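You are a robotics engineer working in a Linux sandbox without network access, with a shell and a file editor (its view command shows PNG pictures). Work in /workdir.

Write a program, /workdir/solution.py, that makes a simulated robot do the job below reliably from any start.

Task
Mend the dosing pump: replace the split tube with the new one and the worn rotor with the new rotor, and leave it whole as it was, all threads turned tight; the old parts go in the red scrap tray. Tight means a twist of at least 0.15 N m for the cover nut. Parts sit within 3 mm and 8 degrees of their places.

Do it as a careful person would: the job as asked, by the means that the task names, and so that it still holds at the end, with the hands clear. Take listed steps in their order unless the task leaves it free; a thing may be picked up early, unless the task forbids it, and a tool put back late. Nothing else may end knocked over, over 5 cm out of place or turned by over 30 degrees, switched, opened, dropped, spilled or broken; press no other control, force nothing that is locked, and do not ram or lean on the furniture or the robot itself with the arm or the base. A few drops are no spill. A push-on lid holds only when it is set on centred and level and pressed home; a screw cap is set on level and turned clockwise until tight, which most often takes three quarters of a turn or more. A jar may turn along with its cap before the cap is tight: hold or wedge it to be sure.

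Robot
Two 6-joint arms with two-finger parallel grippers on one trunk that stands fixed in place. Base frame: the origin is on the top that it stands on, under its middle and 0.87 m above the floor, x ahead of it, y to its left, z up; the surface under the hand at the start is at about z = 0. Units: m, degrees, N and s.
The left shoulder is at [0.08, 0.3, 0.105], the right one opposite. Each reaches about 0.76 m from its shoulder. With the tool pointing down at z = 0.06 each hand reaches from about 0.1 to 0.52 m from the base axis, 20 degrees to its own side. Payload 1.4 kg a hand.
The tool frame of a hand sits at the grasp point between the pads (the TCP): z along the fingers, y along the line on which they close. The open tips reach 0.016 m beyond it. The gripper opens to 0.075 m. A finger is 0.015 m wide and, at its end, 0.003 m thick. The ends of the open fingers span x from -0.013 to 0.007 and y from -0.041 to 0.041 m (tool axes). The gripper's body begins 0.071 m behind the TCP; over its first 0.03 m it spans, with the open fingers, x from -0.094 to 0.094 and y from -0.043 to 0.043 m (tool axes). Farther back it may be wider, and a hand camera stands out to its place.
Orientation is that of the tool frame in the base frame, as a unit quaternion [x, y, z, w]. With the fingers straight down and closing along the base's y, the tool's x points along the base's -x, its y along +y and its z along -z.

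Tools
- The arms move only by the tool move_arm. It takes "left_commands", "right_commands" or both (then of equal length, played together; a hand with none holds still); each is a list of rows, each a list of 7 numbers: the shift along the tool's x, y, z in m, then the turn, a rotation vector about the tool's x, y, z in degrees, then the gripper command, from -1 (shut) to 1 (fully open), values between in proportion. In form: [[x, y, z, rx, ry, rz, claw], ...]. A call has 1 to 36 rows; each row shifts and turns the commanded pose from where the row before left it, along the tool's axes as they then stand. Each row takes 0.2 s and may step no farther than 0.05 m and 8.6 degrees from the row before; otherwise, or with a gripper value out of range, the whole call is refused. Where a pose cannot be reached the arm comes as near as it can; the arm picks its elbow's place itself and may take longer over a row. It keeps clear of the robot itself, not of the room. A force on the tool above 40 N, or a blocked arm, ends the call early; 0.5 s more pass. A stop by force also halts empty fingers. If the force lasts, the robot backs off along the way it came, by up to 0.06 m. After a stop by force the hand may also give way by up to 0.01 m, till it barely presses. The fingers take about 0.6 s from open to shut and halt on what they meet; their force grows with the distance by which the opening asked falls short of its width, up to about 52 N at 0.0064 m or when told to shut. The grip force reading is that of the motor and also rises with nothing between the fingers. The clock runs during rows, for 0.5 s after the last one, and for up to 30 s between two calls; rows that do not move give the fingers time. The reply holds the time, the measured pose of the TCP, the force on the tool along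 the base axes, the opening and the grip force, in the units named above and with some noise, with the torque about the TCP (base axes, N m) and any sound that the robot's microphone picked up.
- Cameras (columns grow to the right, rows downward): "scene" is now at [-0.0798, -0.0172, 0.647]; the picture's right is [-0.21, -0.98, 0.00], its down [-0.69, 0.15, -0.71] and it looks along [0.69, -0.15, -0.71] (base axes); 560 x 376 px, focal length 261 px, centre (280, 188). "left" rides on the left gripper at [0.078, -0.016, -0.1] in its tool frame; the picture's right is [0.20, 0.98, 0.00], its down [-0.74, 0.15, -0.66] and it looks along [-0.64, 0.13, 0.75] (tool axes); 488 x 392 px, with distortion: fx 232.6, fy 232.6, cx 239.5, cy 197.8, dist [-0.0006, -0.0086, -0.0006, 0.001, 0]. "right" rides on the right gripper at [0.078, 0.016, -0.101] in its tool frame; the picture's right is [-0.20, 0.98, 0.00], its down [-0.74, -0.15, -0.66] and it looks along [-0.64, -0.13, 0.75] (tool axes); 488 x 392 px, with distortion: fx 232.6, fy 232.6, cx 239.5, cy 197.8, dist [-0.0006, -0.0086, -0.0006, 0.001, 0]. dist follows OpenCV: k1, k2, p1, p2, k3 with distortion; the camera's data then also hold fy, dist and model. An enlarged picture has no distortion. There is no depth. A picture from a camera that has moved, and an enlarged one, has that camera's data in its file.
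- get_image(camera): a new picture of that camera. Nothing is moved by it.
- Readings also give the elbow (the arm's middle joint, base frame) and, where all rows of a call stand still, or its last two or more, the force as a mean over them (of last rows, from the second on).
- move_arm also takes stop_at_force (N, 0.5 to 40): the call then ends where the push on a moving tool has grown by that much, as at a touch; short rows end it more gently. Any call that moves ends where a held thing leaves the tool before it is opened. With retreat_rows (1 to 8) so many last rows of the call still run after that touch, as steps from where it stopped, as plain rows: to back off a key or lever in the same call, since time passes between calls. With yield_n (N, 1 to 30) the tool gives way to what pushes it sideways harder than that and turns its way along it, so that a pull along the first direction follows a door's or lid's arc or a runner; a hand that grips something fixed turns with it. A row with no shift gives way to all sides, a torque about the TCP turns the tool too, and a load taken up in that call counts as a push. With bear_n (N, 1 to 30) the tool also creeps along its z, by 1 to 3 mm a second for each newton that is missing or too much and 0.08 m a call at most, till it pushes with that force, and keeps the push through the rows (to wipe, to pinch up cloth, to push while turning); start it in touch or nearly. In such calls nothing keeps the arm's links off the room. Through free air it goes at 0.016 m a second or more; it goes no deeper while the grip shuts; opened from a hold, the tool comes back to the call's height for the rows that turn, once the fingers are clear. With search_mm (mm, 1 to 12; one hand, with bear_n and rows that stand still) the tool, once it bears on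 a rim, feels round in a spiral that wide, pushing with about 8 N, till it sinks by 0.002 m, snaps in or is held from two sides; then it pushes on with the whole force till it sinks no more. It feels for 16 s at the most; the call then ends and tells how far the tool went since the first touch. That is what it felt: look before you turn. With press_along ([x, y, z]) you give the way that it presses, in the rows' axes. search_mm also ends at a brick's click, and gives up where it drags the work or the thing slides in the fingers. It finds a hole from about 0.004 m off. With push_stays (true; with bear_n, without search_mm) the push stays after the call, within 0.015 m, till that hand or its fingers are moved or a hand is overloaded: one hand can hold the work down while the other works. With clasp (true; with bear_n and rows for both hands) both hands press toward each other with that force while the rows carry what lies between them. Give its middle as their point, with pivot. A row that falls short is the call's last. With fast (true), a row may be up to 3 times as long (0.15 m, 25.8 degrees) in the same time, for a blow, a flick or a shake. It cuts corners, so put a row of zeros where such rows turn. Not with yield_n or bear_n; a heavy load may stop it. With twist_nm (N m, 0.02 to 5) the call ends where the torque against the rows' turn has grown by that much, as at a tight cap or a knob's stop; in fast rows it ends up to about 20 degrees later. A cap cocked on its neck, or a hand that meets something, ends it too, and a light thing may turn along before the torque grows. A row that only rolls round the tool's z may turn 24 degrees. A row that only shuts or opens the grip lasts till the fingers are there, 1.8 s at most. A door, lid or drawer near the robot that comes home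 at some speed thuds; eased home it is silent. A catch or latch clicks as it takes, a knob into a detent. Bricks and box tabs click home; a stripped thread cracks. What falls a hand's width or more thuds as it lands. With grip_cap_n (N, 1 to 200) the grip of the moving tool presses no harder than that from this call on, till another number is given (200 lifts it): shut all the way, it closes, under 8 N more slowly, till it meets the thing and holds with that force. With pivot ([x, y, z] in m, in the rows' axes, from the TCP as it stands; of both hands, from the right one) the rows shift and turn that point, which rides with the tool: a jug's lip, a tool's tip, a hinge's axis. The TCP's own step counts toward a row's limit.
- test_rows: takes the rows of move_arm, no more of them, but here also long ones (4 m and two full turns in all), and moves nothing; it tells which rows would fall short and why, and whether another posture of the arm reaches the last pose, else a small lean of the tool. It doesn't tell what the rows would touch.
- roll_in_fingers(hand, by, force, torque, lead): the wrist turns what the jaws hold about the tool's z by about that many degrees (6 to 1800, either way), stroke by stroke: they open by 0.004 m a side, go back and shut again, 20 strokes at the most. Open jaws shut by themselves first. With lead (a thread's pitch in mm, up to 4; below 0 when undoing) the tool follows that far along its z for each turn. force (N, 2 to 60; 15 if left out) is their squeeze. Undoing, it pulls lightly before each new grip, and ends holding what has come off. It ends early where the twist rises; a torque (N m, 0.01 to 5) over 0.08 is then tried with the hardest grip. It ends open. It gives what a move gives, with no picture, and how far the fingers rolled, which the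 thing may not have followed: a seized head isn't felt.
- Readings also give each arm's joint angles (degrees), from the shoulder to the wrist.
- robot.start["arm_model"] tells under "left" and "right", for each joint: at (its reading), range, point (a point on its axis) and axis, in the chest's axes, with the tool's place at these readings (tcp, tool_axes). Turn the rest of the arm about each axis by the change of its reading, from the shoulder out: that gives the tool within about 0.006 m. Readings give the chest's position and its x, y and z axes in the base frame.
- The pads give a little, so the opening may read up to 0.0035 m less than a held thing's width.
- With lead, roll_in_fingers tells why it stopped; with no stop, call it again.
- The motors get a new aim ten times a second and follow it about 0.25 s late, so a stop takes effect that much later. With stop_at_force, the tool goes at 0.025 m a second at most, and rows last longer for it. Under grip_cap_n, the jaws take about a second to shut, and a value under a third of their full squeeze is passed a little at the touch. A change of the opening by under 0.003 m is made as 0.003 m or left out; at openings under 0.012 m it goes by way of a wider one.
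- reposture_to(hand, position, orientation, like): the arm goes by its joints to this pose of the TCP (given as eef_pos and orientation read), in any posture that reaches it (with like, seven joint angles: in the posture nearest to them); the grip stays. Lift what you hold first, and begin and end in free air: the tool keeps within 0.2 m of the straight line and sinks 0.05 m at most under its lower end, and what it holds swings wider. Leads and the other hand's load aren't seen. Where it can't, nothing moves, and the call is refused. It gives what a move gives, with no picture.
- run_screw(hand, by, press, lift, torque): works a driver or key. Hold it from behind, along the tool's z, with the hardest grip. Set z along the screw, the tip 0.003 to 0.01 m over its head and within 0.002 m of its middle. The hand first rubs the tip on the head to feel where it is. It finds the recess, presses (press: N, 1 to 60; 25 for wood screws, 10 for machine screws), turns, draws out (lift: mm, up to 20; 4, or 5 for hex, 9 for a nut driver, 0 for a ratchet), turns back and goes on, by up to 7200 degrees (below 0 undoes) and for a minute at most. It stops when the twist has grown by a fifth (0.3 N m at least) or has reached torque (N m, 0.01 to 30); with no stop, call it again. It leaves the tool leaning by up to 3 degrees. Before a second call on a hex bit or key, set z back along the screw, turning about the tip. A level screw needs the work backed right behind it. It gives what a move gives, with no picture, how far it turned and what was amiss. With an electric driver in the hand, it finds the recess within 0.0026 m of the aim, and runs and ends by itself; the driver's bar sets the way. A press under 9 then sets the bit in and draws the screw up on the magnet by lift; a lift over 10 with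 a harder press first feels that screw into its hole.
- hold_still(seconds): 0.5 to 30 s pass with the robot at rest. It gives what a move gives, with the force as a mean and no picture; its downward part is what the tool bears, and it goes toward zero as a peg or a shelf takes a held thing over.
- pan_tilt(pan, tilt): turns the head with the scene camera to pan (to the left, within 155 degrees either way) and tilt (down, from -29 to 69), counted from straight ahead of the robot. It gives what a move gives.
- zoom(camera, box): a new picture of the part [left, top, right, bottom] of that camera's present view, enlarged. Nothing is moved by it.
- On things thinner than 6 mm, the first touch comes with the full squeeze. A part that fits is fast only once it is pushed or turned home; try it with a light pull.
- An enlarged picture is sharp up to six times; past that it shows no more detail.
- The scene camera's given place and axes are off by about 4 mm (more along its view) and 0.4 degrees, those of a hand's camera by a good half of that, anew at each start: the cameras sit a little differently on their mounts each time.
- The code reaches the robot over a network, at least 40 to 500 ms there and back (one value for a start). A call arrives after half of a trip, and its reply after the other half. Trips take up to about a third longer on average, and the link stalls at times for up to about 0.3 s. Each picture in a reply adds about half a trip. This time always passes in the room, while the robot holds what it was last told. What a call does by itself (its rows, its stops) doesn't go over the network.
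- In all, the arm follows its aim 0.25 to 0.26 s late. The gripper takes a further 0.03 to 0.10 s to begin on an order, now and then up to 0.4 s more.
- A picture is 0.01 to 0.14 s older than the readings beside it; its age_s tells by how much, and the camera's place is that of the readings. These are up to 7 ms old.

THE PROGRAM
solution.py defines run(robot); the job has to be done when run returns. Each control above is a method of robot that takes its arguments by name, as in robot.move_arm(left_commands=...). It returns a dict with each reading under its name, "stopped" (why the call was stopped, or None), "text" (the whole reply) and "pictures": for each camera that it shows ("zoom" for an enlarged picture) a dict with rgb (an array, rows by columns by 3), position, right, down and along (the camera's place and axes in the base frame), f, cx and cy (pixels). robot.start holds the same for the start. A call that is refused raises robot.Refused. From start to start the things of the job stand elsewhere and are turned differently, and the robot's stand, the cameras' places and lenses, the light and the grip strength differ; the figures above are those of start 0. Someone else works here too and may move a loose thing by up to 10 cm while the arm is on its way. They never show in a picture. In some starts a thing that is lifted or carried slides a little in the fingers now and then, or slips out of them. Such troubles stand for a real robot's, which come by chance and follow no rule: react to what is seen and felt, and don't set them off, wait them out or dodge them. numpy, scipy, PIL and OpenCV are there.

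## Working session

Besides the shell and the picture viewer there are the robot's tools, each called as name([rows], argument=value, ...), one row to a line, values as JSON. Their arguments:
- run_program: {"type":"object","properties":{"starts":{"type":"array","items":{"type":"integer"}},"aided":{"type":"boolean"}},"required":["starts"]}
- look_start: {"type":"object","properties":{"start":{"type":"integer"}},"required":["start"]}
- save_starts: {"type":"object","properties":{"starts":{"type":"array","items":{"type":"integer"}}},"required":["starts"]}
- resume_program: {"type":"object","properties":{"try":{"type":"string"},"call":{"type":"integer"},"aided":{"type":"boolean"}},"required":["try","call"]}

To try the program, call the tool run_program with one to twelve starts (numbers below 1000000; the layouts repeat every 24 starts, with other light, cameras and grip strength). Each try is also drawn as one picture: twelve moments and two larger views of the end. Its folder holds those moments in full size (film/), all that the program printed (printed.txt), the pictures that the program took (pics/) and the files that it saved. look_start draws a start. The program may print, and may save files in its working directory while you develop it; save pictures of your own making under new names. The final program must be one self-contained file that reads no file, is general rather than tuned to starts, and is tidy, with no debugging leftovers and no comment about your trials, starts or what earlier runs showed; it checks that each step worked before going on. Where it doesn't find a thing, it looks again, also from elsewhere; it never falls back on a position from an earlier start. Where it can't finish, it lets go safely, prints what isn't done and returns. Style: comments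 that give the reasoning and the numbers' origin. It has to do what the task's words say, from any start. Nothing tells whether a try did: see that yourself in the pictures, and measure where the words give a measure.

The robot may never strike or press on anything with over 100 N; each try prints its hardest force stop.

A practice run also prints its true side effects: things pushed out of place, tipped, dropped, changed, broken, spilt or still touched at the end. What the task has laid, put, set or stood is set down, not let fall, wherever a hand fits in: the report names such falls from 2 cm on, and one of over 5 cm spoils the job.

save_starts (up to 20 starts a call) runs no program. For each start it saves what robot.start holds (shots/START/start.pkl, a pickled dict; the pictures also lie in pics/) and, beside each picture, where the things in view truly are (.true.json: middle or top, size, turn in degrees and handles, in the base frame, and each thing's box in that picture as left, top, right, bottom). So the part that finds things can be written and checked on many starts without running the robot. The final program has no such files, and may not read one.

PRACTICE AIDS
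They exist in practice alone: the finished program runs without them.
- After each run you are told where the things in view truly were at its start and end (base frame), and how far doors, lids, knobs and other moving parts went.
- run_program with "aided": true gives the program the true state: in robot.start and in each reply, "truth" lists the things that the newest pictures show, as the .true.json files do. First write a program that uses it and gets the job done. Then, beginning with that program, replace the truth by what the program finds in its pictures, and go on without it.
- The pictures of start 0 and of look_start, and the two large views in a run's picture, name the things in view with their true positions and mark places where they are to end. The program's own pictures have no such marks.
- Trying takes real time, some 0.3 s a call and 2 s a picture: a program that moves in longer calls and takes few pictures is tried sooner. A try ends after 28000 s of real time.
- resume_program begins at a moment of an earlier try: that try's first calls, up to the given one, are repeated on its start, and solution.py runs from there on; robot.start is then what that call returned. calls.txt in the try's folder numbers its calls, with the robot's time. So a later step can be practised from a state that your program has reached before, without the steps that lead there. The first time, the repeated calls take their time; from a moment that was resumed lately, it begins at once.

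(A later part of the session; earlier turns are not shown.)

run_program(starts=[360,361,362,363,364,365,366,367,368,369,370,371])

```text
start 360: the program ran to its end; ended at 699 s after 524 calls; force stops 0; side effects: none; picture: runs/044_start360/film.png
truly, at the start (base frame, m): dosing pump middle [0.334, -0.061, 0.051], turned -63.0 degrees; new tube middle [0.363, 0.189, 0.021], turned -17.0 degrees; new rotor middle [0.267, 0.274, 0.016], turned -123.0 degrees; pump cover middle [0.344, -0.056, 0.069], turned -63.0 degrees; cover nut middle [0.34, -0.058, 0.1], turned -63.0 degrees; split tube middle [0.325, -0.066, 0.063], turned -63.0 degrees; worn rotor middle [0.34, -0.058, 0.058], turned -63.0 degrees; red scrap tray top [0.435, -0.29, 0.004], turned -107.0 degrees; scrap tray middle [0.435, -0.29, 0.016], turned -107.0 degrees; spares tray middle [0.347, 0.194, 0.006], turned -91.0 degrees; pump leaflet middle [0.772, 0.038, 0.133], turned -103.0 degrees
truly, at the end (base frame, m): dosing pump middle [0.334, -0.061, 0.051], turned -63.0 degrees; new tube middle [0.325, -0.065, 0.063], turned -63.0 degrees; new rotor middle [0.34, -0.058, 0.058], turned 117.0 degrees; pump cover middle [0.343, -0.057, 0.069], turned -63.0 degrees; cover nut middle [0.34, -0.058, 0.1], turned 164.0 degrees; split tube middle [0.406, -0.283, 0.021], turned 70.0 degrees; worn rotor middle [0.491, -0.31, 0.016], turned 70.0 degrees; red scrap tray top [0.435, -0.29, 0.004], turned -107.0 degrees; scrap tray middle [0.435, -0.29, 0.016], turned -107.0 degrees; spares tray middle [0.347, 0.194, 0.006], turned -91.0 degrees
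The pump is mended, and the old parts are in the scrap tray.

start 361: the program ran to its end; ended at 1037 s after 651 calls; force stops 0; side effects: none; picture: runs/044_start361/film.png
truly, at the start (base frame, m): dosing pump middle [0.364, -0.018, 0.051], turned -105.0 degrees; new tube middle [0.391, 0.214, 0.021], turned 144.0 degrees; new rotor middle [0.268, 0.255, 0.016], turned -53.0 degrees; pump cover middle [0.374, -0.02, 0.069], turned -105.0 degrees; cover nut middle [0.37, -0.019, 0.1], turned -105.0 degrees; split tube middle [0.354, -0.015, 0.063], turned -105.0 degrees; worn rotor middle [0.37, -0.019, 0.058], turned -105.0 degrees; red scrap tray top [0.399, -0.257, 0.004], turned -88.0 degrees; scrap tray middle [0.399, -0.257, 0.016], turned -88.0 degrees; spares tray middle [0.381, 0.252, 0.006], turned -97.0 degrees; pump leaflet middle [0.753, 0.066, 0.133], turned -108.0 degrees
truly, at the end (base frame, m): dosing pump middle [0.364, -0.018, 0.051], turned -105.0 degrees; new tube middle [0.354, -0.016, 0.063], turned -105.0 degrees; new rotor middle [0.37, -0.019, 0.058], turned -105.0 degrees; pump cover middle [0.375, -0.02, 0.069], turned -104.0 degrees; cover nut middle [0.37, -0.019, 0.1], turned 31.0 degrees; split tube middle [0.367, -0.257, 0.021], turned 107.0 degrees; worn rotor middle [0.46, -0.254, 0.016], turned 107.0 degrees; red scrap tray top [0.399, -0.257, 0.004], turned -88.0 degrees; spares tray middle [0.381, 0.251, 0.006], turned -97.0 degrees; scrap tray middle [0.399, -0.257, 0.016], turned -88.0 degrees
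The pump is mended, and the old parts are in the scrap tray.

start 362: the program ran to its end; ended at 769 s after 531 calls; force stops 0; side effects: none; picture: runs/044_start362/film.png
truly, at the start (base frame, m): dosing pump middle [0.311, -0.075, 0.051], turned -60.0 degrees; new tube middle [0.297, 0.185, 0.021], turned 11.0 degrees; new rotor middle [0.393, 0.165, 0.016], turned 39.0 degrees; pump cover middle [0.32, -0.069, 0.069], turned -60.0 degrees; cover nut middle [0.316, -0.072, 0.1], turned -60.0 degrees; split tube middle [0.302, -0.08, 0.063], turned -60.0 degrees; worn rotor middle [0.316, -0.072, 0.058], turned -60.0 degrees; red scrap tray top [0.468, -0.304, 0.004], turned -83.0 degrees; scrap tray middle [0.468, -0.304, 0.016], turned -83.0 degrees; spares tray middle [0.334, 0.211, 0.006], turned -94.0 degrees; pump leaflet middle [0.782, -0.102, 0.133], turned -78.0 degrees
truly, at the end (base frame, m): dosing pump middle [0.311, -0.075, 0.051], turned -60.0 degrees; new tube middle [0.302, -0.08, 0.063], turned -61.0 degrees; new rotor middle [0.316, -0.072, 0.058], turned -60.0 degrees; pump cover middle [0.32, -0.07, 0.069], turned -61.0 degrees; cover nut middle [0.316, -0.072, 0.1], turned -96.0 degrees; split tube middle [0.501, -0.3, 0.021], turned -83.0 degrees; worn rotor middle [0.411, -0.312, 0.016], turned 97.0 degrees; red scrap tray top [0.468, -0.304, 0.004], turned -83.0 degrees; spares tray middle [0.334, 0.211, 0.006], turned -94.0 degrees; scrap tray middle [0.468, -0.304, 0.016], turned -83.0 degrees
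The pump is mended, and the old parts are in the scrap tray.

start 363: the program ran to its end; ended at 694 s after 523 calls; force stops 0; side effects: none; picture: runs/044_start363/film.png
truly, at the start (base frame, m): dosing pump middle [0.364, -0.062, 0.051], turned -93.0 degrees; new tube middle [0.391, 0.171, 0.021], turned 32.0 degrees; new rotor middle [0.422, 0.291, 0.016], turned 155.0 degrees; pump cover middle [0.374, -0.063, 0.069], turned -93.0 degrees; cover nut middle [0.37, -0.063, 0.1], turned -93.0 degrees; split tube middle [0.353, -0.062, 0.063], turned -93.0 degrees; worn rotor middle [0.37, -0.063, 0.058], turned -93.0 degrees; red scrap tray top [0.436, -0.287, 0.004], turned -88.0 degrees; scrap tray middle [0.436, -0.287, 0.016], turned -88.0 degrees; spares tray middle [0.346, 0.201, 0.006], turned -98.0 degrees; pump leaflet middle [0.698, 0.022, 0.133], turned -95.0 degrees
truly, at the end (base frame, m): dosing pump middle [0.363, -0.062, 0.051], turned -94.0 degrees; new tube middle [0.353, -0.061, 0.063], turned -94.0 degrees; new rotor middle [0.369, -0.062, 0.058], turned 86.0 degrees; pump cover middle [0.374, -0.062, 0.069], turned -94.0 degrees; cover nut middle [0.369, -0.062, 0.1], turned -113.0 degrees; split tube middle [0.406, -0.292, 0.021], turned 88.0 degrees; worn rotor middle [0.499, -0.289, 0.016], turned 88.0 degrees; red scrap tray top [0.436, -0.287, 0.004], turned -88.0 degrees; scrap tray middle [0.436, -0.287, 0.016], turned -88.0 degrees; spares tray middle [0.346, 0.201, 0.006], turned -98.0 degrees
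The pump is mended, and the old parts are in the scrap tray.

start 364: the program ran to its end; ended at 771 s after 496 calls; force stops 0; side effects: none; picture: runs/044_start364/film.png
truly, at the start (base frame, m): dosing pump middle [0.275, -0.027, 0.051], turned -119.0 degrees; new tube middle [0.376, 0.24, 0.021], turned 33.0 degrees; new rotor middle [0.282, 0.341, 0.016], turned 8.0 degrees; pump cover middle [0.284, -0.033, 0.069], turned -119.0 degrees; cover nut middle [0.28, -0.03, 0.1], turned -119.0 degrees; split tube middle [0.266, -0.022, 0.063], turned -119.0 degrees; worn rotor middle [0.28, -0.03, 0.058], turned -119.0 degrees; red scrap tray top [0.389, -0.263, 0.004], turned -79.0 degrees; scrap tray middle [0.389, -0.263, 0.016], turned -79.0 degrees; spares tray middle [0.31, 0.241, 0.006], turned -81.0 degrees; pump leaflet middle [0.756, -0.059, 0.133], turned -72.0 degrees
truly, at the end (base frame, m): dosing pump middle [0.275, -0.027, 0.051], turned -119.0 degrees; new tube middle [0.267, -0.023, 0.063], turned -119.0 degrees; new rotor middle [0.281, -0.03, 0.058], turned 61.0 degrees; pump cover middle [0.285, -0.032, 0.069], turned -119.0 degrees; cover nut middle [0.28, -0.03, 0.1], turned -143.0 degrees; split tube middle [0.375, -0.268, 0.021], turned 12.0 degrees; worn rotor middle [0.448, -0.254, 0.016], turned 102.0 degrees; red scrap tray top [0.389, -0.263, 0.004], turned -79.0 degrees; spares tray middle [0.31, 0.241, 0.006], turned -81.0 degrees; scrap tray middle [0.389, -0.263, 0.016], turned -79.0 degrees
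The pump is mended, and the old parts are in the scrap tray.

start 365: the program ran to its end; ended at 793 s after 549 calls; force stops 0; side effects: none; picture: runs/044_start365/film.png
truly, at the start (base frame, m): dosing pump middle [0.222, -0.012, 0.051], turned -112.0 degrees; new tube middle [0.429, 0.31, 0.021], turned -176.0 degrees; new rotor middle [0.27, 0.202, 0.016], turned -55.0 degrees; pump cover middle [0.232, -0.016, 0.069], turned -112.0 degrees; cover nut middle [0.228, -0.014, 0.1], turned -112.0 degrees; split tube middle [0.213, -0.008, 0.063], turned -112.0 degrees; worn rotor middle [0.228, -0.014, 0.058], turned -112.0 degrees; red scrap tray top [0.486, -0.152, 0.004], turned -67.0 degrees; spares tray middle [0.335, 0.248, 0.006], turned -90.0 degrees; scrap tray middle [0.486, -0.152, 0.016], turned -67.0 degrees; pump leaflet middle [0.748, 0.1, 0.133], turned -94.0 degrees
truly, at the end (base frame, m): dosing pump middle [0.222, -0.012, 0.051], turned -112.0 degrees; new tube middle [0.214, -0.008, 0.063], turned -112.0 degrees; new rotor middle [0.228, -0.015, 0.058], turned -112.0 degrees; pump cover middle [0.233, -0.016, 0.069], turned -112.0 degrees; cover nut middle [0.228, -0.014, 0.1], turned -151.0 degrees; split tube middle [0.515, -0.143, 0.021], turned -60.0 degrees; worn rotor middle [0.43, -0.18, 0.016], turned 120.0 degrees; red scrap tray top [0.486, -0.152, 0.004], turned -67.0 degrees; spares tray middle [0.335, 0.248, 0.006], turned -90.0 degrees; scrap tray middle [0.486, -0.152, 0.016], turned -67.0 degrees
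The pump is mended, and the old parts are in the scrap tray.

start 366: the program ran to its end; ended at 681 s after 500 calls; force stops 0; side effects: none; picture: runs/044_start366/film.png
truly, at the start (base frame, m): dosing pump middle [0.311, -0.062, 0.051], turned -87.0 degrees; new tube middle [0.331, 0.256, 0.021], turned -89.0 degrees; new rotor middle [0.331, 0.173, 0.016], turned -143.0 degrees; pump cover middle [0.322, -0.061, 0.069], turned -87.0 degrees; cover nut middle [0.317, -0.061, 0.1], turned -87.0 degrees; split tube middle [0.301, -0.062, 0.063], turned -87.0 degrees; worn rotor middle [0.317, -0.061, 0.058], turned -87.0 degrees; red scrap tray top [0.455, -0.285, 0.004], turned -102.0 degrees; scrap tray middle [0.455, -0.285, 0.016], turned -102.0 degrees; spares tray middle [0.298, 0.193, 0.006], turned -89.0 degrees; pump leaflet middle [0.723, 0.034, 0.133], turned -89.0 degrees
truly, at the end (base frame, m): dosing pump middle [0.31, -0.061, 0.051], turned -88.0 degrees; new tube middle [0.299, -0.061, 0.063], turned -88.0 degrees; new rotor middle [0.316, -0.061, 0.058], turned 92.0 degrees; pump cover middle [0.319, -0.06, 0.069], turned -88.0 degrees; cover nut middle [0.316, -0.06, 0.1], turned -133.0 degrees; split tube middle [0.425, -0.282, 0.021], turned 81.0 degrees; worn rotor middle [0.512, -0.302, 0.016], turned 81.0 degrees; red scrap tray top [0.455, -0.285, 0.004], turned -102.0 degrees; scrap tray middle [0.455, -0.285, 0.016], turned -102.0 degrees; spares tray middle [0.298, 0.194, 0.006], turned -89.0 degrees
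The pump is mended, and the old parts are in the scrap tray.

start 367: the program ran to its end; ended at 720 s after 534 calls; force stops 0; side effects: none; picture: runs/044_start367/film.png
truly, at the start (base frame, m): dosing pump middle [0.224, -0.065, 0.051], turned -55.0 degrees; new tube middle [0.399, 0.257, 0.021], turned 65.0 degrees; new rotor middle [0.286, 0.168, 0.016], turned -136.0 degrees; pump cover middle [0.233, -0.059, 0.069], turned -55.0 degrees; cover nut middle [0.229, -0.062, 0.1], turned -55.0 degrees; split tube middle [0.216, -0.071, 0.063], turned -55.0 degrees; worn rotor middle [0.229, -0.062, 0.058], turned -55.0 degrees; red scrap tray top [0.415, -0.283, 0.004], turned -94.0 degrees; scrap tray middle [0.415, -0.283, 0.016], turned -94.0 degrees; spares tray middle [0.368, 0.212, 0.006], turned -91.0 degrees; pump leaflet middle [0.669, -0.135, 0.133], turned -89.0 degrees
truly, at the end (base frame, m): dosing pump middle [0.225, -0.065, 0.051], turned -56.0 degrees; new tube middle [0.216, -0.07, 0.063], turned -56.0 degrees; new rotor middle [0.23, -0.062, 0.058], turned 123.0 degrees; pump cover middle [0.233, -0.06, 0.069], turned -57.0 degrees; cover nut middle [0.23, -0.062, 0.1], turned -81.0 degrees; split tube middle [0.387, -0.284, 0.021], turned 92.0 degrees; worn rotor middle [0.477, -0.289, 0.016], turned 92.0 degrees; red scrap tray top [0.415, -0.283, 0.004], turned -94.0 degrees; spares tray middle [0.368, 0.212, 0.006], turned -91.0 degrees; scrap tray middle [0.415, -0.283, 0.016], turned -94.0 degrees
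The pump is mended, and the old parts are in the scrap tray.

start 368: the program ran to its end; ended at 717 s after 518 calls; force stops 0; side effects: none; picture: runs/044_start368/film.png
truly, at the start (base frame, m): dosing pump middle [0.279, -0.047, 0.051], turned -79.0 degrees; new tube middle [0.417, 0.203, 0.021], turned -135.0 degrees; new rotor middle [0.291, 0.249, 0.016], turned -109.0 degrees; pump cover middle [0.289, -0.045, 0.069], turned -79.0 degrees; cover nut middle [0.285, -0.046, 0.1], turned -79.0 degrees; split tube middle [0.269, -0.049, 0.063], turned -79.0 degrees; worn rotor middle [0.285, -0.046, 0.058], turned -79.0 degrees; red scrap tray top [0.432, -0.296, 0.004], turned -91.0 degrees; scrap tray middle [0.432, -0.296, 0.016], turned -91.0 degrees; spares tray middle [0.358, 0.22, 0.006], turned -91.0 degrees; pump leaflet middle [0.7, 0.027, 0.133], turned -96.0 degrees
truly, at the end (base frame, m): dosing pump middle [0.279, -0.047, 0.051], turned -79.0 degrees; new tube middle [0.269, -0.049, 0.063], turned -79.0 degrees; new rotor middle [0.285, -0.046, 0.058], turned 101.0 degrees; pump cover middle [0.289, -0.045, 0.069], turned -78.0 degrees; cover nut middle [0.285, -0.046, 0.1], turned -116.0 degrees; split tube middle [0.401, -0.295, 0.021], turned 100.0 degrees; worn rotor middle [0.493, -0.297, 0.016], turned 100.0 degrees; red scrap tray top [0.432, -0.296, 0.004], turned -91.0 degrees; scrap tray middle [0.432, -0.296, 0.016], turned -91.0 degrees; spares tray middle [0.358, 0.22, 0.006], turned -91.0 degrees
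The pump is mended, and the old parts are in the scrap tray.

start 369: the program ran to its end; ended at 800 s after 547 calls; force stops 0; side effects: none; picture: runs/044_start369/film.png
truly, at the start (base frame, m): dosing pump middle [0.224, 0.004, 0.051], turned -106.0 degrees; new tube middle [0.359, 0.225, 0.021], turned -13.0 degrees; new rotor middle [0.252, 0.258, 0.016], turned 68.0 degrees; pump cover middle [0.234, 0.001, 0.069], turned -106.0 degrees; cover nut middle [0.229, 0.002, 0.1], turned -106.0 degrees; split tube middle [0.214, 0.007, 0.063], turned -106.0 degrees; worn rotor middle [0.229, 0.002, 0.058], turned -106.0 degrees; red scrap tray top [0.355, -0.255, 0.004], turned -96.0 degrees; spares tray middle [0.369, 0.257, 0.006], turned -93.0 degrees; scrap tray middle [0.355, -0.255, 0.016], turned -96.0 degrees; pump leaflet middle [0.749, 0.041, 0.133], turned -69.0 degrees
truly, at the end (base frame, m): dosing pump middle [0.224, 0.004, 0.051], turned -106.0 degrees; new tube middle [0.214, 0.006, 0.063], turned -106.0 degrees; new rotor middle [0.23, 0.002, 0.058], turned -106.0 degrees; pump cover middle [0.234, 0.0, 0.069], turned -106.0 degrees; cover nut middle [0.23, 0.002, 0.1], turned 11.0 degrees; split tube middle [0.331, -0.253, 0.021], turned 98.0 degrees; worn rotor middle [0.417, -0.263, 0.016], turned 97.0 degrees; red scrap tray top [0.355, -0.255, 0.004], turned -96.0 degrees; spares tray middle [0.369, 0.257, 0.006], turned -93.0 degrees; scrap tray middle [0.355, -0.255, 0.016], turned -96.0 degrees
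The pump is mended, and the old parts are in the scrap tray.

start 370: the program ran to its end; ended at 794 s after 580 calls; force stops 0; side effects: none; picture: runs/044_start370/film.png
truly, at the start (base frame, m): dosing pump middle [0.391, -0.026, 0.051], turned -70.0 degrees; new tube middle [0.349, 0.217, 0.021], turned 57.0 degrees; new rotor middle [0.477, 0.201, 0.016], turned 110.0 degrees; pump cover middle [0.401, -0.022, 0.069], turned -70.0 degrees; cover nut middle [0.396, -0.023, 0.1], turned -70.0 degrees; split tube middle [0.381, -0.029, 0.063], turned -70.0 degrees; worn rotor middle [0.396, -0.023, 0.058], turned -70.0 degrees; red scrap tray top [0.345, -0.255, 0.004], turned -79.0 degrees; spares tray middle [0.378, 0.231, 0.006], turned -84.0 degrees; scrap tray middle [0.345, -0.255, 0.016], turned -79.0 degrees; pump leaflet middle [0.717, 0.068, 0.133], turned -101.0 degrees
truly, at the end (base frame, m): dosing pump middle [0.391, -0.026, 0.051], turned -70.0 degrees; new tube middle [0.381, -0.029, 0.063], turned -70.0 degrees; new rotor middle [0.397, -0.024, 0.058], turned 111.0 degrees; pump cover middle [0.4, -0.022, 0.069], turned -69.0 degrees; cover nut middle [0.396, -0.024, 0.1], turned 89.0 degrees; split tube middle [0.315, -0.262, 0.021], turned 91.0 degrees; worn rotor middle [0.408, -0.244, 0.016], turned 91.0 degrees; red scrap tray top [0.345, -0.255, 0.004], turned -79.0 degrees; scrap tray middle [0.345, -0.255, 0.016], turned -79.0 degrees; spares tray middle [0.378, 0.231, 0.006], turned -84.0 degrees
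The pump is mended, and the old parts are in the scrap tray.

start 371: the program ran to its end; ended at 667 s after 452 calls; force stops 0; side effects: none; picture: runs/044_start371/film.png
truly, at the start (base frame, m): dosing pump middle [0.278, -0.076, 0.051], turned -86.0 degrees; new tube middle [0.469, 0.175, 0.021], turned -163.0 degrees; new rotor middle [0.385, 0.299, 0.016], turned -13.0 degrees; pump cover middle [0.288, -0.075, 0.069], turned -86.0 degrees; cover nut middle [0.284, -0.075, 0.1], turned -86.0 degrees; split tube middle [0.267, -0.077, 0.063], turned -86.0 degrees; worn rotor middle [0.284, -0.075, 0.058], turned -86.0 degrees; red scrap tray top [0.353, -0.316, 0.004], turned -96.0 degrees; scrap tray middle [0.353, -0.316, 0.016], turned -96.0 degrees; spares tray middle [0.376, 0.196, 0.006], turned -89.0 degrees; pump leaflet middle [0.714, 0.038, 0.133], turned -102.0 degrees
truly, at the end (base frame, m): dosing pump middle [0.278, -0.076, 0.051], turned -86.0 degrees; new tube middle [0.268, -0.077, 0.063], turned -86.0 degrees; new rotor middle [0.284, -0.076, 0.058], turned -86.0 degrees; pump cover middle [0.288, -0.075, 0.069], turned -86.0 degrees; cover nut middle [0.284, -0.076, 0.1], turned -90.0 degrees; split tube middle [0.323, -0.313, 0.021], turned 88.0 degrees; worn rotor middle [0.412, -0.32, 0.016], turned 89.0 degrees; red scrap tray top [0.353, -0.316, 0.004], turned -96.0 degrees; scrap tray middle [0.353, -0.316, 0.016], turned -96.0 degrees; spares tray middle [0.376, 0.196, 0.006], turned -89.0 degrees
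The pump is mended, and the old parts are in the scrap tray.
```

run_program(starts=[372,373,374,375,376,377,378,379,380,381,382,383])

```text
start 372: the program ran to its end; ended at 656 s after 537 calls; force stops 0; side effects: none; picture: runs/045_start372/film.png
truly, at the start (base frame, m): dosing pump middle [0.341, -0.055, 0.051], turned -113.0 degrees; new tube middle [0.325, 0.234, 0.021], turned -4.0 degrees; new rotor middle [0.23, 0.246, 0.016], turned 85.0 degrees; pump cover middle [0.35, -0.059, 0.069], turned -113.0 degrees; cover nut middle [0.346, -0.057, 0.1], turned -113.0 degrees; split tube middle [0.331, -0.051, 0.063], turned -113.0 degrees; worn rotor middle [0.346, -0.057, 0.058], turned -113.0 degrees; red scrap tray top [0.424, -0.285, 0.004], turned -72.0 degrees; scrap tray middle [0.424, -0.285, 0.016], turned -72.0 degrees; spares tray middle [0.349, 0.2, 0.006], turned -86.0 degrees; pump leaflet middle [0.701, -0.135, 0.133], turned -87.0 degrees
truly, at the end (base frame, m): dosing pump middle [0.341, -0.055, 0.051], turned -113.0 degrees; new tube middle [0.331, -0.052, 0.063], turned -113.0 degrees; new rotor middle [0.346, -0.058, 0.058], turned 67.0 degrees; pump cover middle [0.351, -0.059, 0.069], turned -112.0 degrees; cover nut middle [0.346, -0.057, 0.1], turned 27.0 degrees; split tube middle [0.412, -0.292, 0.021], turned 25.0 degrees; worn rotor middle [0.482, -0.266, 0.016], turned 115.0 degrees; red scrap tray top [0.424, -0.285, 0.004], turned -72.0 degrees; scrap tray middle [0.424, -0.285, 0.016], turned -72.0 degrees; spares tray middle [0.349, 0.2, 0.006], turned -86.0 degrees
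The pump is mended, and the old parts are in the scrap tray.

start 373: the program ran to its end; ended at 974 s after 660 calls; force stops 0; side effects: none; picture: runs/045_start373/film.png
truly, at the start (base frame, m): dosing pump middle [0.398, -0.053, 0.051], turned -94.0 degrees; new tube middle [0.389, 0.175, 0.021], turned 113.0 degrees; new rotor middle [0.386, 0.292, 0.016], turned 158.0 degrees; pump cover middle [0.409, -0.054, 0.069], turned -94.0 degrees; cover nut middle [0.404, -0.054, 0.1], turned -94.0 degrees; split tube middle [0.388, -0.053, 0.063], turned -94.0 degrees; worn rotor middle [0.404, -0.054, 0.058], turned -94.0 degrees; red scrap tray top [0.433, -0.286, 0.004], turned -93.0 degrees; scrap tray middle [0.433, -0.286, 0.016], turned -93.0 degrees; spares tray middle [0.344, 0.215, 0.006], turned -94.0 degrees; pump leaflet middle [0.696, -0.006, 0.133], turned -100.0 degrees
truly, at the end (base frame, m): dosing pump middle [0.399, -0.053, 0.051], turned -94.0 degrees; new tube middle [0.389, -0.052, 0.063], turned -95.0 degrees; new rotor middle [0.405, -0.054, 0.058], turned -94.0 degrees; pump cover middle [0.409, -0.055, 0.069], turned -95.0 degrees; cover nut middle [0.405, -0.054, 0.1], turned 40.0 degrees; split tube middle [0.405, -0.286, 0.021], turned 83.0 degrees; worn rotor middle [0.492, -0.288, 0.016], turned 83.0 degrees; red scrap tray top [0.433, -0.286, 0.004], turned -93.0 degrees; scrap tray middle [0.433, -0.286, 0.016], turned -93.0 degrees; spares tray middle [0.344, 0.215, 0.006], turned -94.0 degrees
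The pump is mended, and the old parts are in the scrap tray.

start 374: the program ran to its end; ended at 724 s after 543 calls; force stops 0; side effects: none; picture: runs/045_start374/film.png
truly, at the start (base frame, m): dosing pump middle [0.283, 0.02, 0.051], turned -85.0 degrees; new tube middle [0.457, 0.213, 0.021], turned -88.0 degrees; new rotor middle [0.306, 0.237, 0.016], turned 116.0 degrees; pump cover middle [0.293, 0.021, 0.069], turned -85.0 degrees; cover nut middle [0.289, 0.02, 0.1], turned -85.0 degrees; split tube middle [0.272, 0.019, 0.063], turned -85.0 degrees; worn rotor middle [0.289, 0.02, 0.058], turned -85.0 degrees; red scrap tray top [0.387, -0.277, 0.004], turned -94.0 degrees; scrap tray middle [0.387, -0.277, 0.016], turned -94.0 degrees; spares tray middle [0.423, 0.26, 0.006], turned -86.0 degrees; pump leaflet middle [0.74, -0.047, 0.133], turned -87.0 degrees
truly, at the end (base frame, m): dosing pump middle [0.282, 0.02, 0.051], turned -85.0 degrees; new tube middle [0.272, 0.019, 0.063], turned -85.0 degrees; new rotor middle [0.288, 0.02, 0.058], turned 95.0 degrees; pump cover middle [0.293, 0.02, 0.069], turned -86.0 degrees; cover nut middle [0.288, 0.021, 0.1], turned -98.0 degrees; split tube middle [0.374, -0.28, 0.021], turned 1.0 degrees; worn rotor middle [0.442, -0.28, 0.016], turned 92.0 degrees; red scrap tray top [0.387, -0.277, 0.004], turned -94.0 degrees; scrap tray middle [0.387, -0.277, 0.016], turned -94.0 degrees; spares tray middle [0.423, 0.261, 0.006], turned -86.0 degrees
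The pump is mended, and the old parts are in the scrap tray.

start 375: the program ran to its end; ended at 843 s after 532 calls; force stops 0; side effects: none; picture: runs/045_start375/film.png
truly, at the start (base frame, m): dosing pump middle [0.338, -0.042, 0.051], turned -86.0 degrees; new tube middle [0.417, 0.171, 0.021], turned -104.0 degrees; new rotor middle [0.304, 0.262, 0.016], turned -139.0 degrees; pump cover middle [0.348, -0.041, 0.069], turned -86.0 degrees; cover nut middle [0.344, -0.041, 0.1], turned -86.0 degrees; split tube middle [0.327, -0.042, 0.063], turned -86.0 degrees; worn rotor middle [0.344, -0.041, 0.058], turned -86.0 degrees; red scrap tray top [0.366, -0.257, 0.004], turned -93.0 degrees; scrap tray middle [0.366, -0.257, 0.016], turned -93.0 degrees; spares tray middle [0.413, 0.218, 0.006], turned -93.0 degrees; pump leaflet middle [0.73, -0.068, 0.133], turned -100.0 degrees
truly, at the end (base frame, m): dosing pump middle [0.337, -0.041, 0.051], turned -86.0 degrees; new tube middle [0.327, -0.042, 0.063], turned -87.0 degrees; new rotor middle [0.344, -0.041, 0.058], turned 93.0 degrees; pump cover middle [0.348, -0.041, 0.069], turned -86.0 degrees; cover nut middle [0.343, -0.041, 0.1], turned -113.0 degrees; split tube middle [0.337, -0.26, 0.021], turned 90.0 degrees; worn rotor middle [0.427, -0.266, 0.016], turned 90.0 degrees; red scrap tray top [0.366, -0.257, 0.004], turned -93.0 degrees; scrap tray middle [0.366, -0.257, 0.016], turned -93.0 degrees; spares tray middle [0.413, 0.218, 0.006], turned -93.0 degrees
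The pump is mended, and the old parts are in the scrap tray.

start 376: the program ran to its end; ended at 150 s after 41 calls; force stops 0; side effects: none; picture: runs/045_start376/film.png
truly, at the start (base frame, m): dosing pump middle [0.329, 0.01, 0.051], turned -113.0 degrees; new tube middle [0.403, 0.332, 0.021], turned 103.0 degrees; new rotor middle [0.287, 0.237, 0.016], turned 77.0 degrees; pump cover middle [0.338, 0.006, 0.069], turned -113.0 degrees; cover nut middle [0.334, 0.008, 0.1], turned -113.0 degrees; split tube middle [0.319, 0.014, 0.063], turned -113.0 degrees; worn rotor middle [0.334, 0.008, 0.058], turned -113.0 degrees; red scrap tray top [0.378, -0.255, 0.004], turned -95.0 degrees; spares tray middle [0.369, 0.273, 0.006], turned -88.0 degrees; scrap tray middle [0.378, -0.255, 0.016], turned -95.0 degrees; pump leaflet middle [0.751, 0.143, 0.133], turned -93.0 degrees
truly, at the end (base frame, m): dosing pump middle [0.329, 0.01, 0.051], turned -113.0 degrees; new tube middle [0.403, 0.332, 0.021], turned 103.0 degrees; new rotor middle [0.287, 0.237, 0.016], turned 77.0 degrees; pump cover middle [0.338, 0.006, 0.069], turned -113.0 degrees; cover nut middle [0.334, 0.008, 0.1], turned -113.0 degrees; split tube middle [0.319, 0.014, 0.063], turned -113.0 degrees; worn rotor middle [0.334, 0.008, 0.058], turned -113.0 degrees; red scrap tray top [0.378, -0.255, 0.004], turned -95.0 degrees; spares tray middle [0.369, 0.273, 0.006], turned -88.0 degrees; scrap tray middle [0.378, -0.255, 0.016], turned -95.0 degrees
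Stopped: the new tube is not to be found. Not done: look over the bench, take the nut off, take the cover off, scrap the worn rotor, scrap the split tube, fit the new tube, fit the new rotor, put the cover on, put the nut on, tighten the nut.

start 377: the program ran to its end; ended at 668 s after 535 calls; force stops 0; side effects: none; picture: runs/045_start377/film.png
truly, at the start (base frame, m): dosing pump middle [0.277, -0.007, 0.051], turned -108.0 degrees; new tube middle [0.389, 0.222, 0.021], turned -172.0 degrees; new rotor middle [0.296, 0.238, 0.016], turned 129.0 degrees; pump cover middle [0.287, -0.01, 0.069], turned -108.0 degrees; cover nut middle [0.282, -0.009, 0.1], turned -108.0 degrees; split tube middle [0.267, -0.004, 0.063], turned -108.0 degrees; worn rotor middle [0.282, -0.009, 0.058], turned -108.0 degrees; red scrap tray top [0.417, -0.249, 0.004], turned -81.0 degrees; spares tray middle [0.352, 0.27, 0.006], turned -92.0 degrees; scrap tray middle [0.417, -0.249, 0.016], turned -81.0 degrees; pump leaflet middle [0.759, 0.133, 0.133], turned -95.0 degrees
truly, at the end (base frame, m): dosing pump middle [0.277, -0.007, 0.051], turned -108.0 degrees; new tube middle [0.267, -0.004, 0.063], turned -108.0 degrees; new rotor middle [0.283, -0.009, 0.058], turned 72.0 degrees; pump cover middle [0.287, -0.01, 0.069], turned -108.0 degrees; cover nut middle [0.282, -0.009, 0.1], turned 54.0 degrees; split tube middle [0.383, -0.26, 0.021], turned 111.0 degrees; worn rotor middle [0.475, -0.238, 0.016], turned 110.0 degrees; red scrap tray top [0.417, -0.249, 0.004], turned -81.0 degrees; spares tray middle [0.352, 0.27, 0.006], turned -92.0 degrees; scrap tray middle [0.417, -0.249, 0.016], turned -81.0 degrees
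The pump is mended, and the old parts are in the scrap tray.

start 378: the program ran to its end; ended at 793 s after 510 calls; force stops 0; side effects: none; picture: runs/045_start378/film.png
truly, at the start (base frame, m): dosing pump middle [0.207, -0.069, 0.051], turned -134.0 degrees; new tube middle [0.389, 0.286, 0.021], turned 78.0 degrees; new rotor middle [0.439, 0.152, 0.016], turned -45.0 degrees; pump cover middle [0.215, -0.077, 0.069], turned -134.0 degrees; cover nut middle [0.211, -0.074, 0.1], turned -134.0 degrees; split tube middle [0.2, -0.062, 0.063], turned -134.0 degrees; worn rotor middle [0.211, -0.074, 0.058], turned -134.0 degrees; red scrap tray top [0.466, -0.182, 0.004], turned -78.0 degrees; spares tray middle [0.388, 0.205, 0.006], turned -93.0 degrees; scrap tray middle [0.466, -0.182, 0.016], turned -78.0 degrees; pump leaflet middle [0.734, -0.069, 0.133], turned -90.0 degrees
truly, at the end (base frame, m): dosing pump middle [0.201, -0.067, 0.051], turned -139.0 degrees; new tube middle [0.195, -0.059, 0.063], turned -139.0 degrees; new rotor middle [0.205, -0.072, 0.058], turned -140.0 degrees; pump cover middle [0.209, -0.075, 0.069], turned -138.0 degrees; cover nut middle [0.205, -0.071, 0.1], turned -9.0 degrees; split tube middle [0.435, -0.189, 0.021], turned 89.0 degrees; worn rotor middle [0.525, -0.168, 0.016], turned 89.0 degrees; red scrap tray top [0.466, -0.182, 0.004], turned -78.0 degrees; spares tray middle [0.388, 0.205, 0.006], turned -93.0 degrees; scrap tray middle [0.466, -0.182, 0.016], turned -78.0 degrees
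The pump is mended, and the old parts are in the scrap tray.

start 379: the program ran to its end; ended at 723 s after 523 calls; force stops 0; side effects: none; picture: runs/045_start379/film.png
truly, at the start (base frame, m): dosing pump middle [0.261, 0.004, 0.051], turned -77.0 degrees; new tube middle [0.465, 0.261, 0.021], turned 70.0 degrees; new rotor middle [0.361, 0.268, 0.016], turned -106.0 degrees; pump cover middle [0.272, 0.006, 0.069], turned -77.0 degrees; cover nut middle [0.267, 0.005, 0.1], turned -77.0 degrees; split tube middle [0.251, 0.002, 0.063], turned -77.0 degrees; worn rotor middle [0.267, 0.005, 0.058], turned -77.0 degrees; red scrap tray top [0.427, -0.225, 0.004], turned -89.0 degrees; spares tray middle [0.447, 0.266, 0.006], turned -86.0 degrees; scrap tray middle [0.427, -0.225, 0.016], turned -89.0 degrees; pump leaflet middle [0.74, 0.131, 0.133], turned -90.0 degrees
truly, at the end (base frame, m): dosing pump middle [0.261, 0.005, 0.051], turned -77.0 degrees; new tube middle [0.251, 0.002, 0.063], turned -78.0 degrees; new rotor middle [0.267, 0.006, 0.058], turned 103.0 degrees; pump cover middle [0.271, 0.007, 0.069], turned -77.0 degrees; cover nut middle [0.267, 0.006, 0.1], turned -115.0 degrees; split tube middle [0.397, -0.228, 0.021], turned 104.0 degrees; worn rotor middle [0.488, -0.229, 0.016], turned 104.0 degrees; red scrap tray top [0.427, -0.225, 0.004], turned -89.0 degrees; scrap tray middle [0.427, -0.225, 0.016], turned -89.0 degrees; spares tray middle [0.447, 0.266, 0.006], turned -86.0 degrees
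The pump is mended, and the old parts are in the scrap tray.

start 380: the program ran to its end; ended at 760 s after 573 calls; force stops 0; side effects: none; picture: runs/045_start380/film.png
truly, at the start (base frame, m): dosing pump middle [0.412, -0.061, 0.051], turned -96.0 degrees; new tube middle [0.343, 0.244, 0.021], turned 3.0 degrees; new rotor middle [0.261, 0.202, 0.016], turned -136.0 degrees; pump cover middle [0.423, -0.063, 0.069], turned -96.0 degrees; cover nut middle [0.418, -0.062, 0.1], turned -96.0 degrees; split tube middle [0.402, -0.06, 0.063], turned -96.0 degrees; worn rotor middle [0.418, -0.062, 0.058], turned -96.0 degrees; red scrap tray top [0.355, -0.26, 0.004], turned -83.0 degrees; scrap tray middle [0.355, -0.26, 0.016], turned -83.0 degrees; spares tray middle [0.361, 0.206, 0.006], turned -85.0 degrees; pump leaflet middle [0.69, 0.052, 0.133], turned -99.0 degrees
truly, at the end (base frame, m): dosing pump middle [0.413, -0.061, 0.051], turned -95.0 degrees; new tube middle [0.402, -0.061, 0.063], turned -96.0 degrees; new rotor middle [0.418, -0.062, 0.058], turned -96.0 degrees; pump cover middle [0.423, -0.063, 0.069], turned -96.0 degrees; cover nut middle [0.419, -0.062, 0.1], turned 51.0 degrees; split tube middle [0.326, -0.266, 0.021], turned 91.0 degrees; worn rotor middle [0.42, -0.254, 0.016], turned 91.0 degrees; red scrap tray top [0.355, -0.26, 0.004], turned -83.0 degrees; scrap tray middle [0.355, -0.26, 0.016], turned -83.0 degrees; spares tray middle [0.361, 0.206, 0.006], turned -85.0 degrees
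The pump is mended, and the old parts are in the scrap tray.

start 381: the program ran to its end; ended at 700 s after 557 calls; force stops 0; side effects: none; picture: runs/045_start381/film.png
truly, at the start (base frame, m): dosing pump middle [0.304, -0.005, 0.051], turned -104.0 degrees; new tube middle [0.461, 0.247, 0.021], turned -3.0 degrees; new rotor middle [0.343, 0.225, 0.016], turned -161.0 degrees; pump cover middle [0.314, -0.007, 0.069], turned -104.0 degrees; cover nut middle [0.309, -0.006, 0.1], turned -104.0 degrees; split tube middle [0.294, -0.002, 0.063], turned -104.0 degrees; worn rotor middle [0.309, -0.006, 0.058], turned -104.0 degrees; red scrap tray top [0.431, -0.245, 0.004], turned -96.0 degrees; spares tray middle [0.419, 0.267, 0.006], turned -89.0 degrees; scrap tray middle [0.431, -0.245, 0.016], turned -96.0 degrees; pump leaflet middle [0.761, 0.107, 0.133], turned -75.0 degrees
truly, at the end (base frame, m): dosing pump middle [0.304, -0.005, 0.051], turned -104.0 degrees; new tube middle [0.294, -0.002, 0.063], turned -104.0 degrees; new rotor middle [0.309, -0.006, 0.058], turned 76.0 degrees; pump cover middle [0.314, -0.007, 0.069], turned -104.0 degrees; cover nut middle [0.309, -0.006, 0.1], turned 26.0 degrees; split tube middle [0.42, -0.245, 0.021], turned -79.0 degrees; worn rotor middle [0.493, -0.252, 0.016], turned -109.0 degrees; red scrap tray top [0.431, -0.245, 0.004], turned -96.0 degrees; spares tray middle [0.419, 0.267, 0.006], turned -89.0 degrees; scrap tray middle [0.431, -0.245, 0.016], turned -96.0 degrees
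The pump is mended, and the old parts are in the scrap tray.

start 382: the program ran to its end; ended at 717 s after 575 calls; force stops 0; side effects: none; picture: runs/045_start382/film.png
truly, at the start (base frame, m): dosing pump middle [0.303, -0.005, 0.051], turned -122.0 degrees; new tube middle [0.485, 0.319, 0.021], turned -123.0 degrees; new rotor middle [0.335, 0.308, 0.016], turned -95.0 degrees; pump cover middle [0.312, -0.01, 0.069], turned -122.0 degrees; cover nut middle [0.309, -0.008, 0.1], turned -122.0 degrees; split tube middle [0.295, 0.001, 0.063], turned -122.0 degrees; worn rotor middle [0.309, -0.008, 0.058], turned -122.0 degrees; red scrap tray top [0.367, -0.239, 0.004], turned -84.0 degrees; spares tray middle [0.454, 0.265, 0.006], turned -90.0 degrees; scrap tray middle [0.367, -0.239, 0.016], turned -84.0 degrees; pump leaflet middle [0.721, 0.128, 0.133], turned -93.0 degrees
truly, at the end (base frame, m): dosing pump middle [0.304, -0.005, 0.051], turned -122.0 degrees; new tube middle [0.295, 0.0, 0.063], turned -122.0 degrees; new rotor middle [0.309, -0.008, 0.058], turned -123.0 degrees; pump cover middle [0.312, -0.011, 0.069], turned -123.0 degrees; cover nut middle [0.309, -0.008, 0.1], turned 65.0 degrees; split tube middle [0.336, -0.242, 0.021], turned 94.0 degrees; worn rotor middle [0.428, -0.238, 0.016], turned 94.0 degrees; red scrap tray top [0.367, -0.239, 0.004], turned -84.0 degrees; scrap tray middle [0.367, -0.239, 0.016], turned -84.0 degrees; spares tray middle [0.454, 0.265, 0.006], turned -90.0 degrees
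The pump is mended, and the old parts are in the scrap tray.

start 383: the program ran to its end; ended at 669 s after 536 calls; force stops 0; side effects: none; picture: runs/045_start383/film.png
truly, at the start (base frame, m): dosing pump middle [0.261, -0.013, 0.051], turned -117.0 degrees; new tube middle [0.463, 0.315, 0.021], turned 86.0 degrees; new rotor middle [0.421, 0.234, 0.016], turned -180.0 degrees; pump cover middle [0.271, -0.018, 0.069], turned -117.0 degrees; cover nut middle [0.267, -0.016, 0.1], turned -117.0 degrees; split tube middle [0.252, -0.008, 0.063], turned -117.0 degrees; worn rotor middle [0.267, -0.016, 0.058], turned -117.0 degrees; red scrap tray top [0.378, -0.242, 0.004], turned -75.0 degrees; spares tray middle [0.416, 0.272, 0.006], turned -92.0 degrees; scrap tray middle [0.378, -0.242, 0.016], turned -75.0 degrees; pump leaflet middle [0.758, -0.089, 0.133], turned -84.0 degrees
truly, at the end (base frame, m): dosing pump middle [0.261, -0.013, 0.051], turned -117.0 degrees; new tube middle [0.253, -0.009, 0.063], turned -117.0 degrees; new rotor middle [0.267, -0.016, 0.058], turned 64.0 degrees; pump cover middle [0.271, -0.018, 0.069], turned -116.0 degrees; cover nut middle [0.267, -0.016, 0.1], turned 63.0 degrees; split tube middle [0.348, -0.248, 0.021], turned 108.0 degrees; worn rotor middle [0.434, -0.227, 0.016], turned 107.0 degrees; red scrap tray top [0.378, -0.242, 0.004], turned -75.0 degrees; spares tray middle [0.416, 0.272, 0.006], turned -92.0 degrees; scrap tray middle [0.378, -0.242, 0.016], turned -75.0 degrees
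The pump is mended, and the old parts are in the scrap tray.
```

```bash
cd /workdir && ls runs/045_start376 runs/045_start376/pics && cat runs/045_start376/printed.txt && cat runs/045_start376/calls.txt | head -50 && cmp solution.py old/final_d.py && wc -l solution.py src/*
```

```text
runs/045_start376:
calls.txt
film
film.png
pics
printed.txt
solution.py

runs/045_start376/pics:
000_left.json
000_left.png
000_right.json
000_right.png
000_scene.json
000_scene.png
002_scene.json
002_scene.png
006_zoom.json
006_zoom.png
007_zoom.json
007_zoom.png
008_zoom.json
008_zoom.png
009_zoom.json
009_zoom.png
011_zoom.json
011_zoom.png
012_zoom.json
012_zoom.png
014_zoom.json
014_zoom.png
015_zoom.json
015_zoom.png
016_zoom.json
016_zoom.png
017_zoom.json
017_zoom.png
021_zoom.json
021_zoom.png
022_zoom.json
022_zoom.png
026_zoom.json
026_zoom.png
027_zoom.json
027_zoom.png
028_zoom.json
028_zoom.png
029_zoom.json
029_zoom.png
030_zoom.json
030_zoom.png
035_zoom.json
035_zoom.png
036_zoom.json
036_zoom.png
037_zoom.json
037_zoom.png
038_zoom.json
038_zoom.png
040_zoom.json
040_zoom.png
046_zoom.json
046_zoom.png
048_zoom.json
048_zoom.png
049_zoom.json
049_zoom.png
051_zoom.json
051_zoom.png
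052_zoom.json
052_zoom.png
Stopped: the new tube is not to be found. Not done: look over the bench, take the nut off, take the cover off, scrap the worn rotor, scrap the split tube, fit the new tube, fit the new rotor, put the cover on, put the nut on, tighten the nut.
1 1.2 s pan_tilt
2 1.4 s get_image
3 4.0 s move_arm
4 6.5 s move_arm
5 6.7 s zoom
6 8.2 s zoom
7 10.2 s zoom
8 30.2 s zoom
9 33.4 s zoom
10 48.8 s zoom
11 49.6 s zoom
12 50.6 s zoom
13 52.4 s zoom
14 54.1 s zoom
15 59.9 s move_arm
16 60.1 s zoom
17 60.9 s zoom
18 65.1 s move_arm
19 65.9 s move_arm
20 66.0 s zoom
21 66.6 s zoom
22 68.8 s zoom
23 69.8 s zoom
24 74.7 s zoom
25 88.8 s move_arm
26 89.6 s move_arm
27 89.8 s zoom
28 90.5 s zoom
29 91.8 s zoom
30 101.0 s zoom
31 102.3 s zoom
32 110.0 s move_arm
33 110.8 s move_arm
34 114.8 s move_arm
35 115.7 s move_arm
36 115.8 s zoom
37 116.5 s zoom
38 125.1 s zoom
39 130.6 s zoom
40 141.3 s zoom
41 149.8 s move_arm
  1597 solution.py
    11 src/0_head.txt
    75 src/a_geom.py
    71 src/b_solids.py
    75 src/c_models.py
   236 src/d_fit.py
   221 src/e_arm.py
   158 src/f_things.py
   777 src/g_job.py
  3221 total
```

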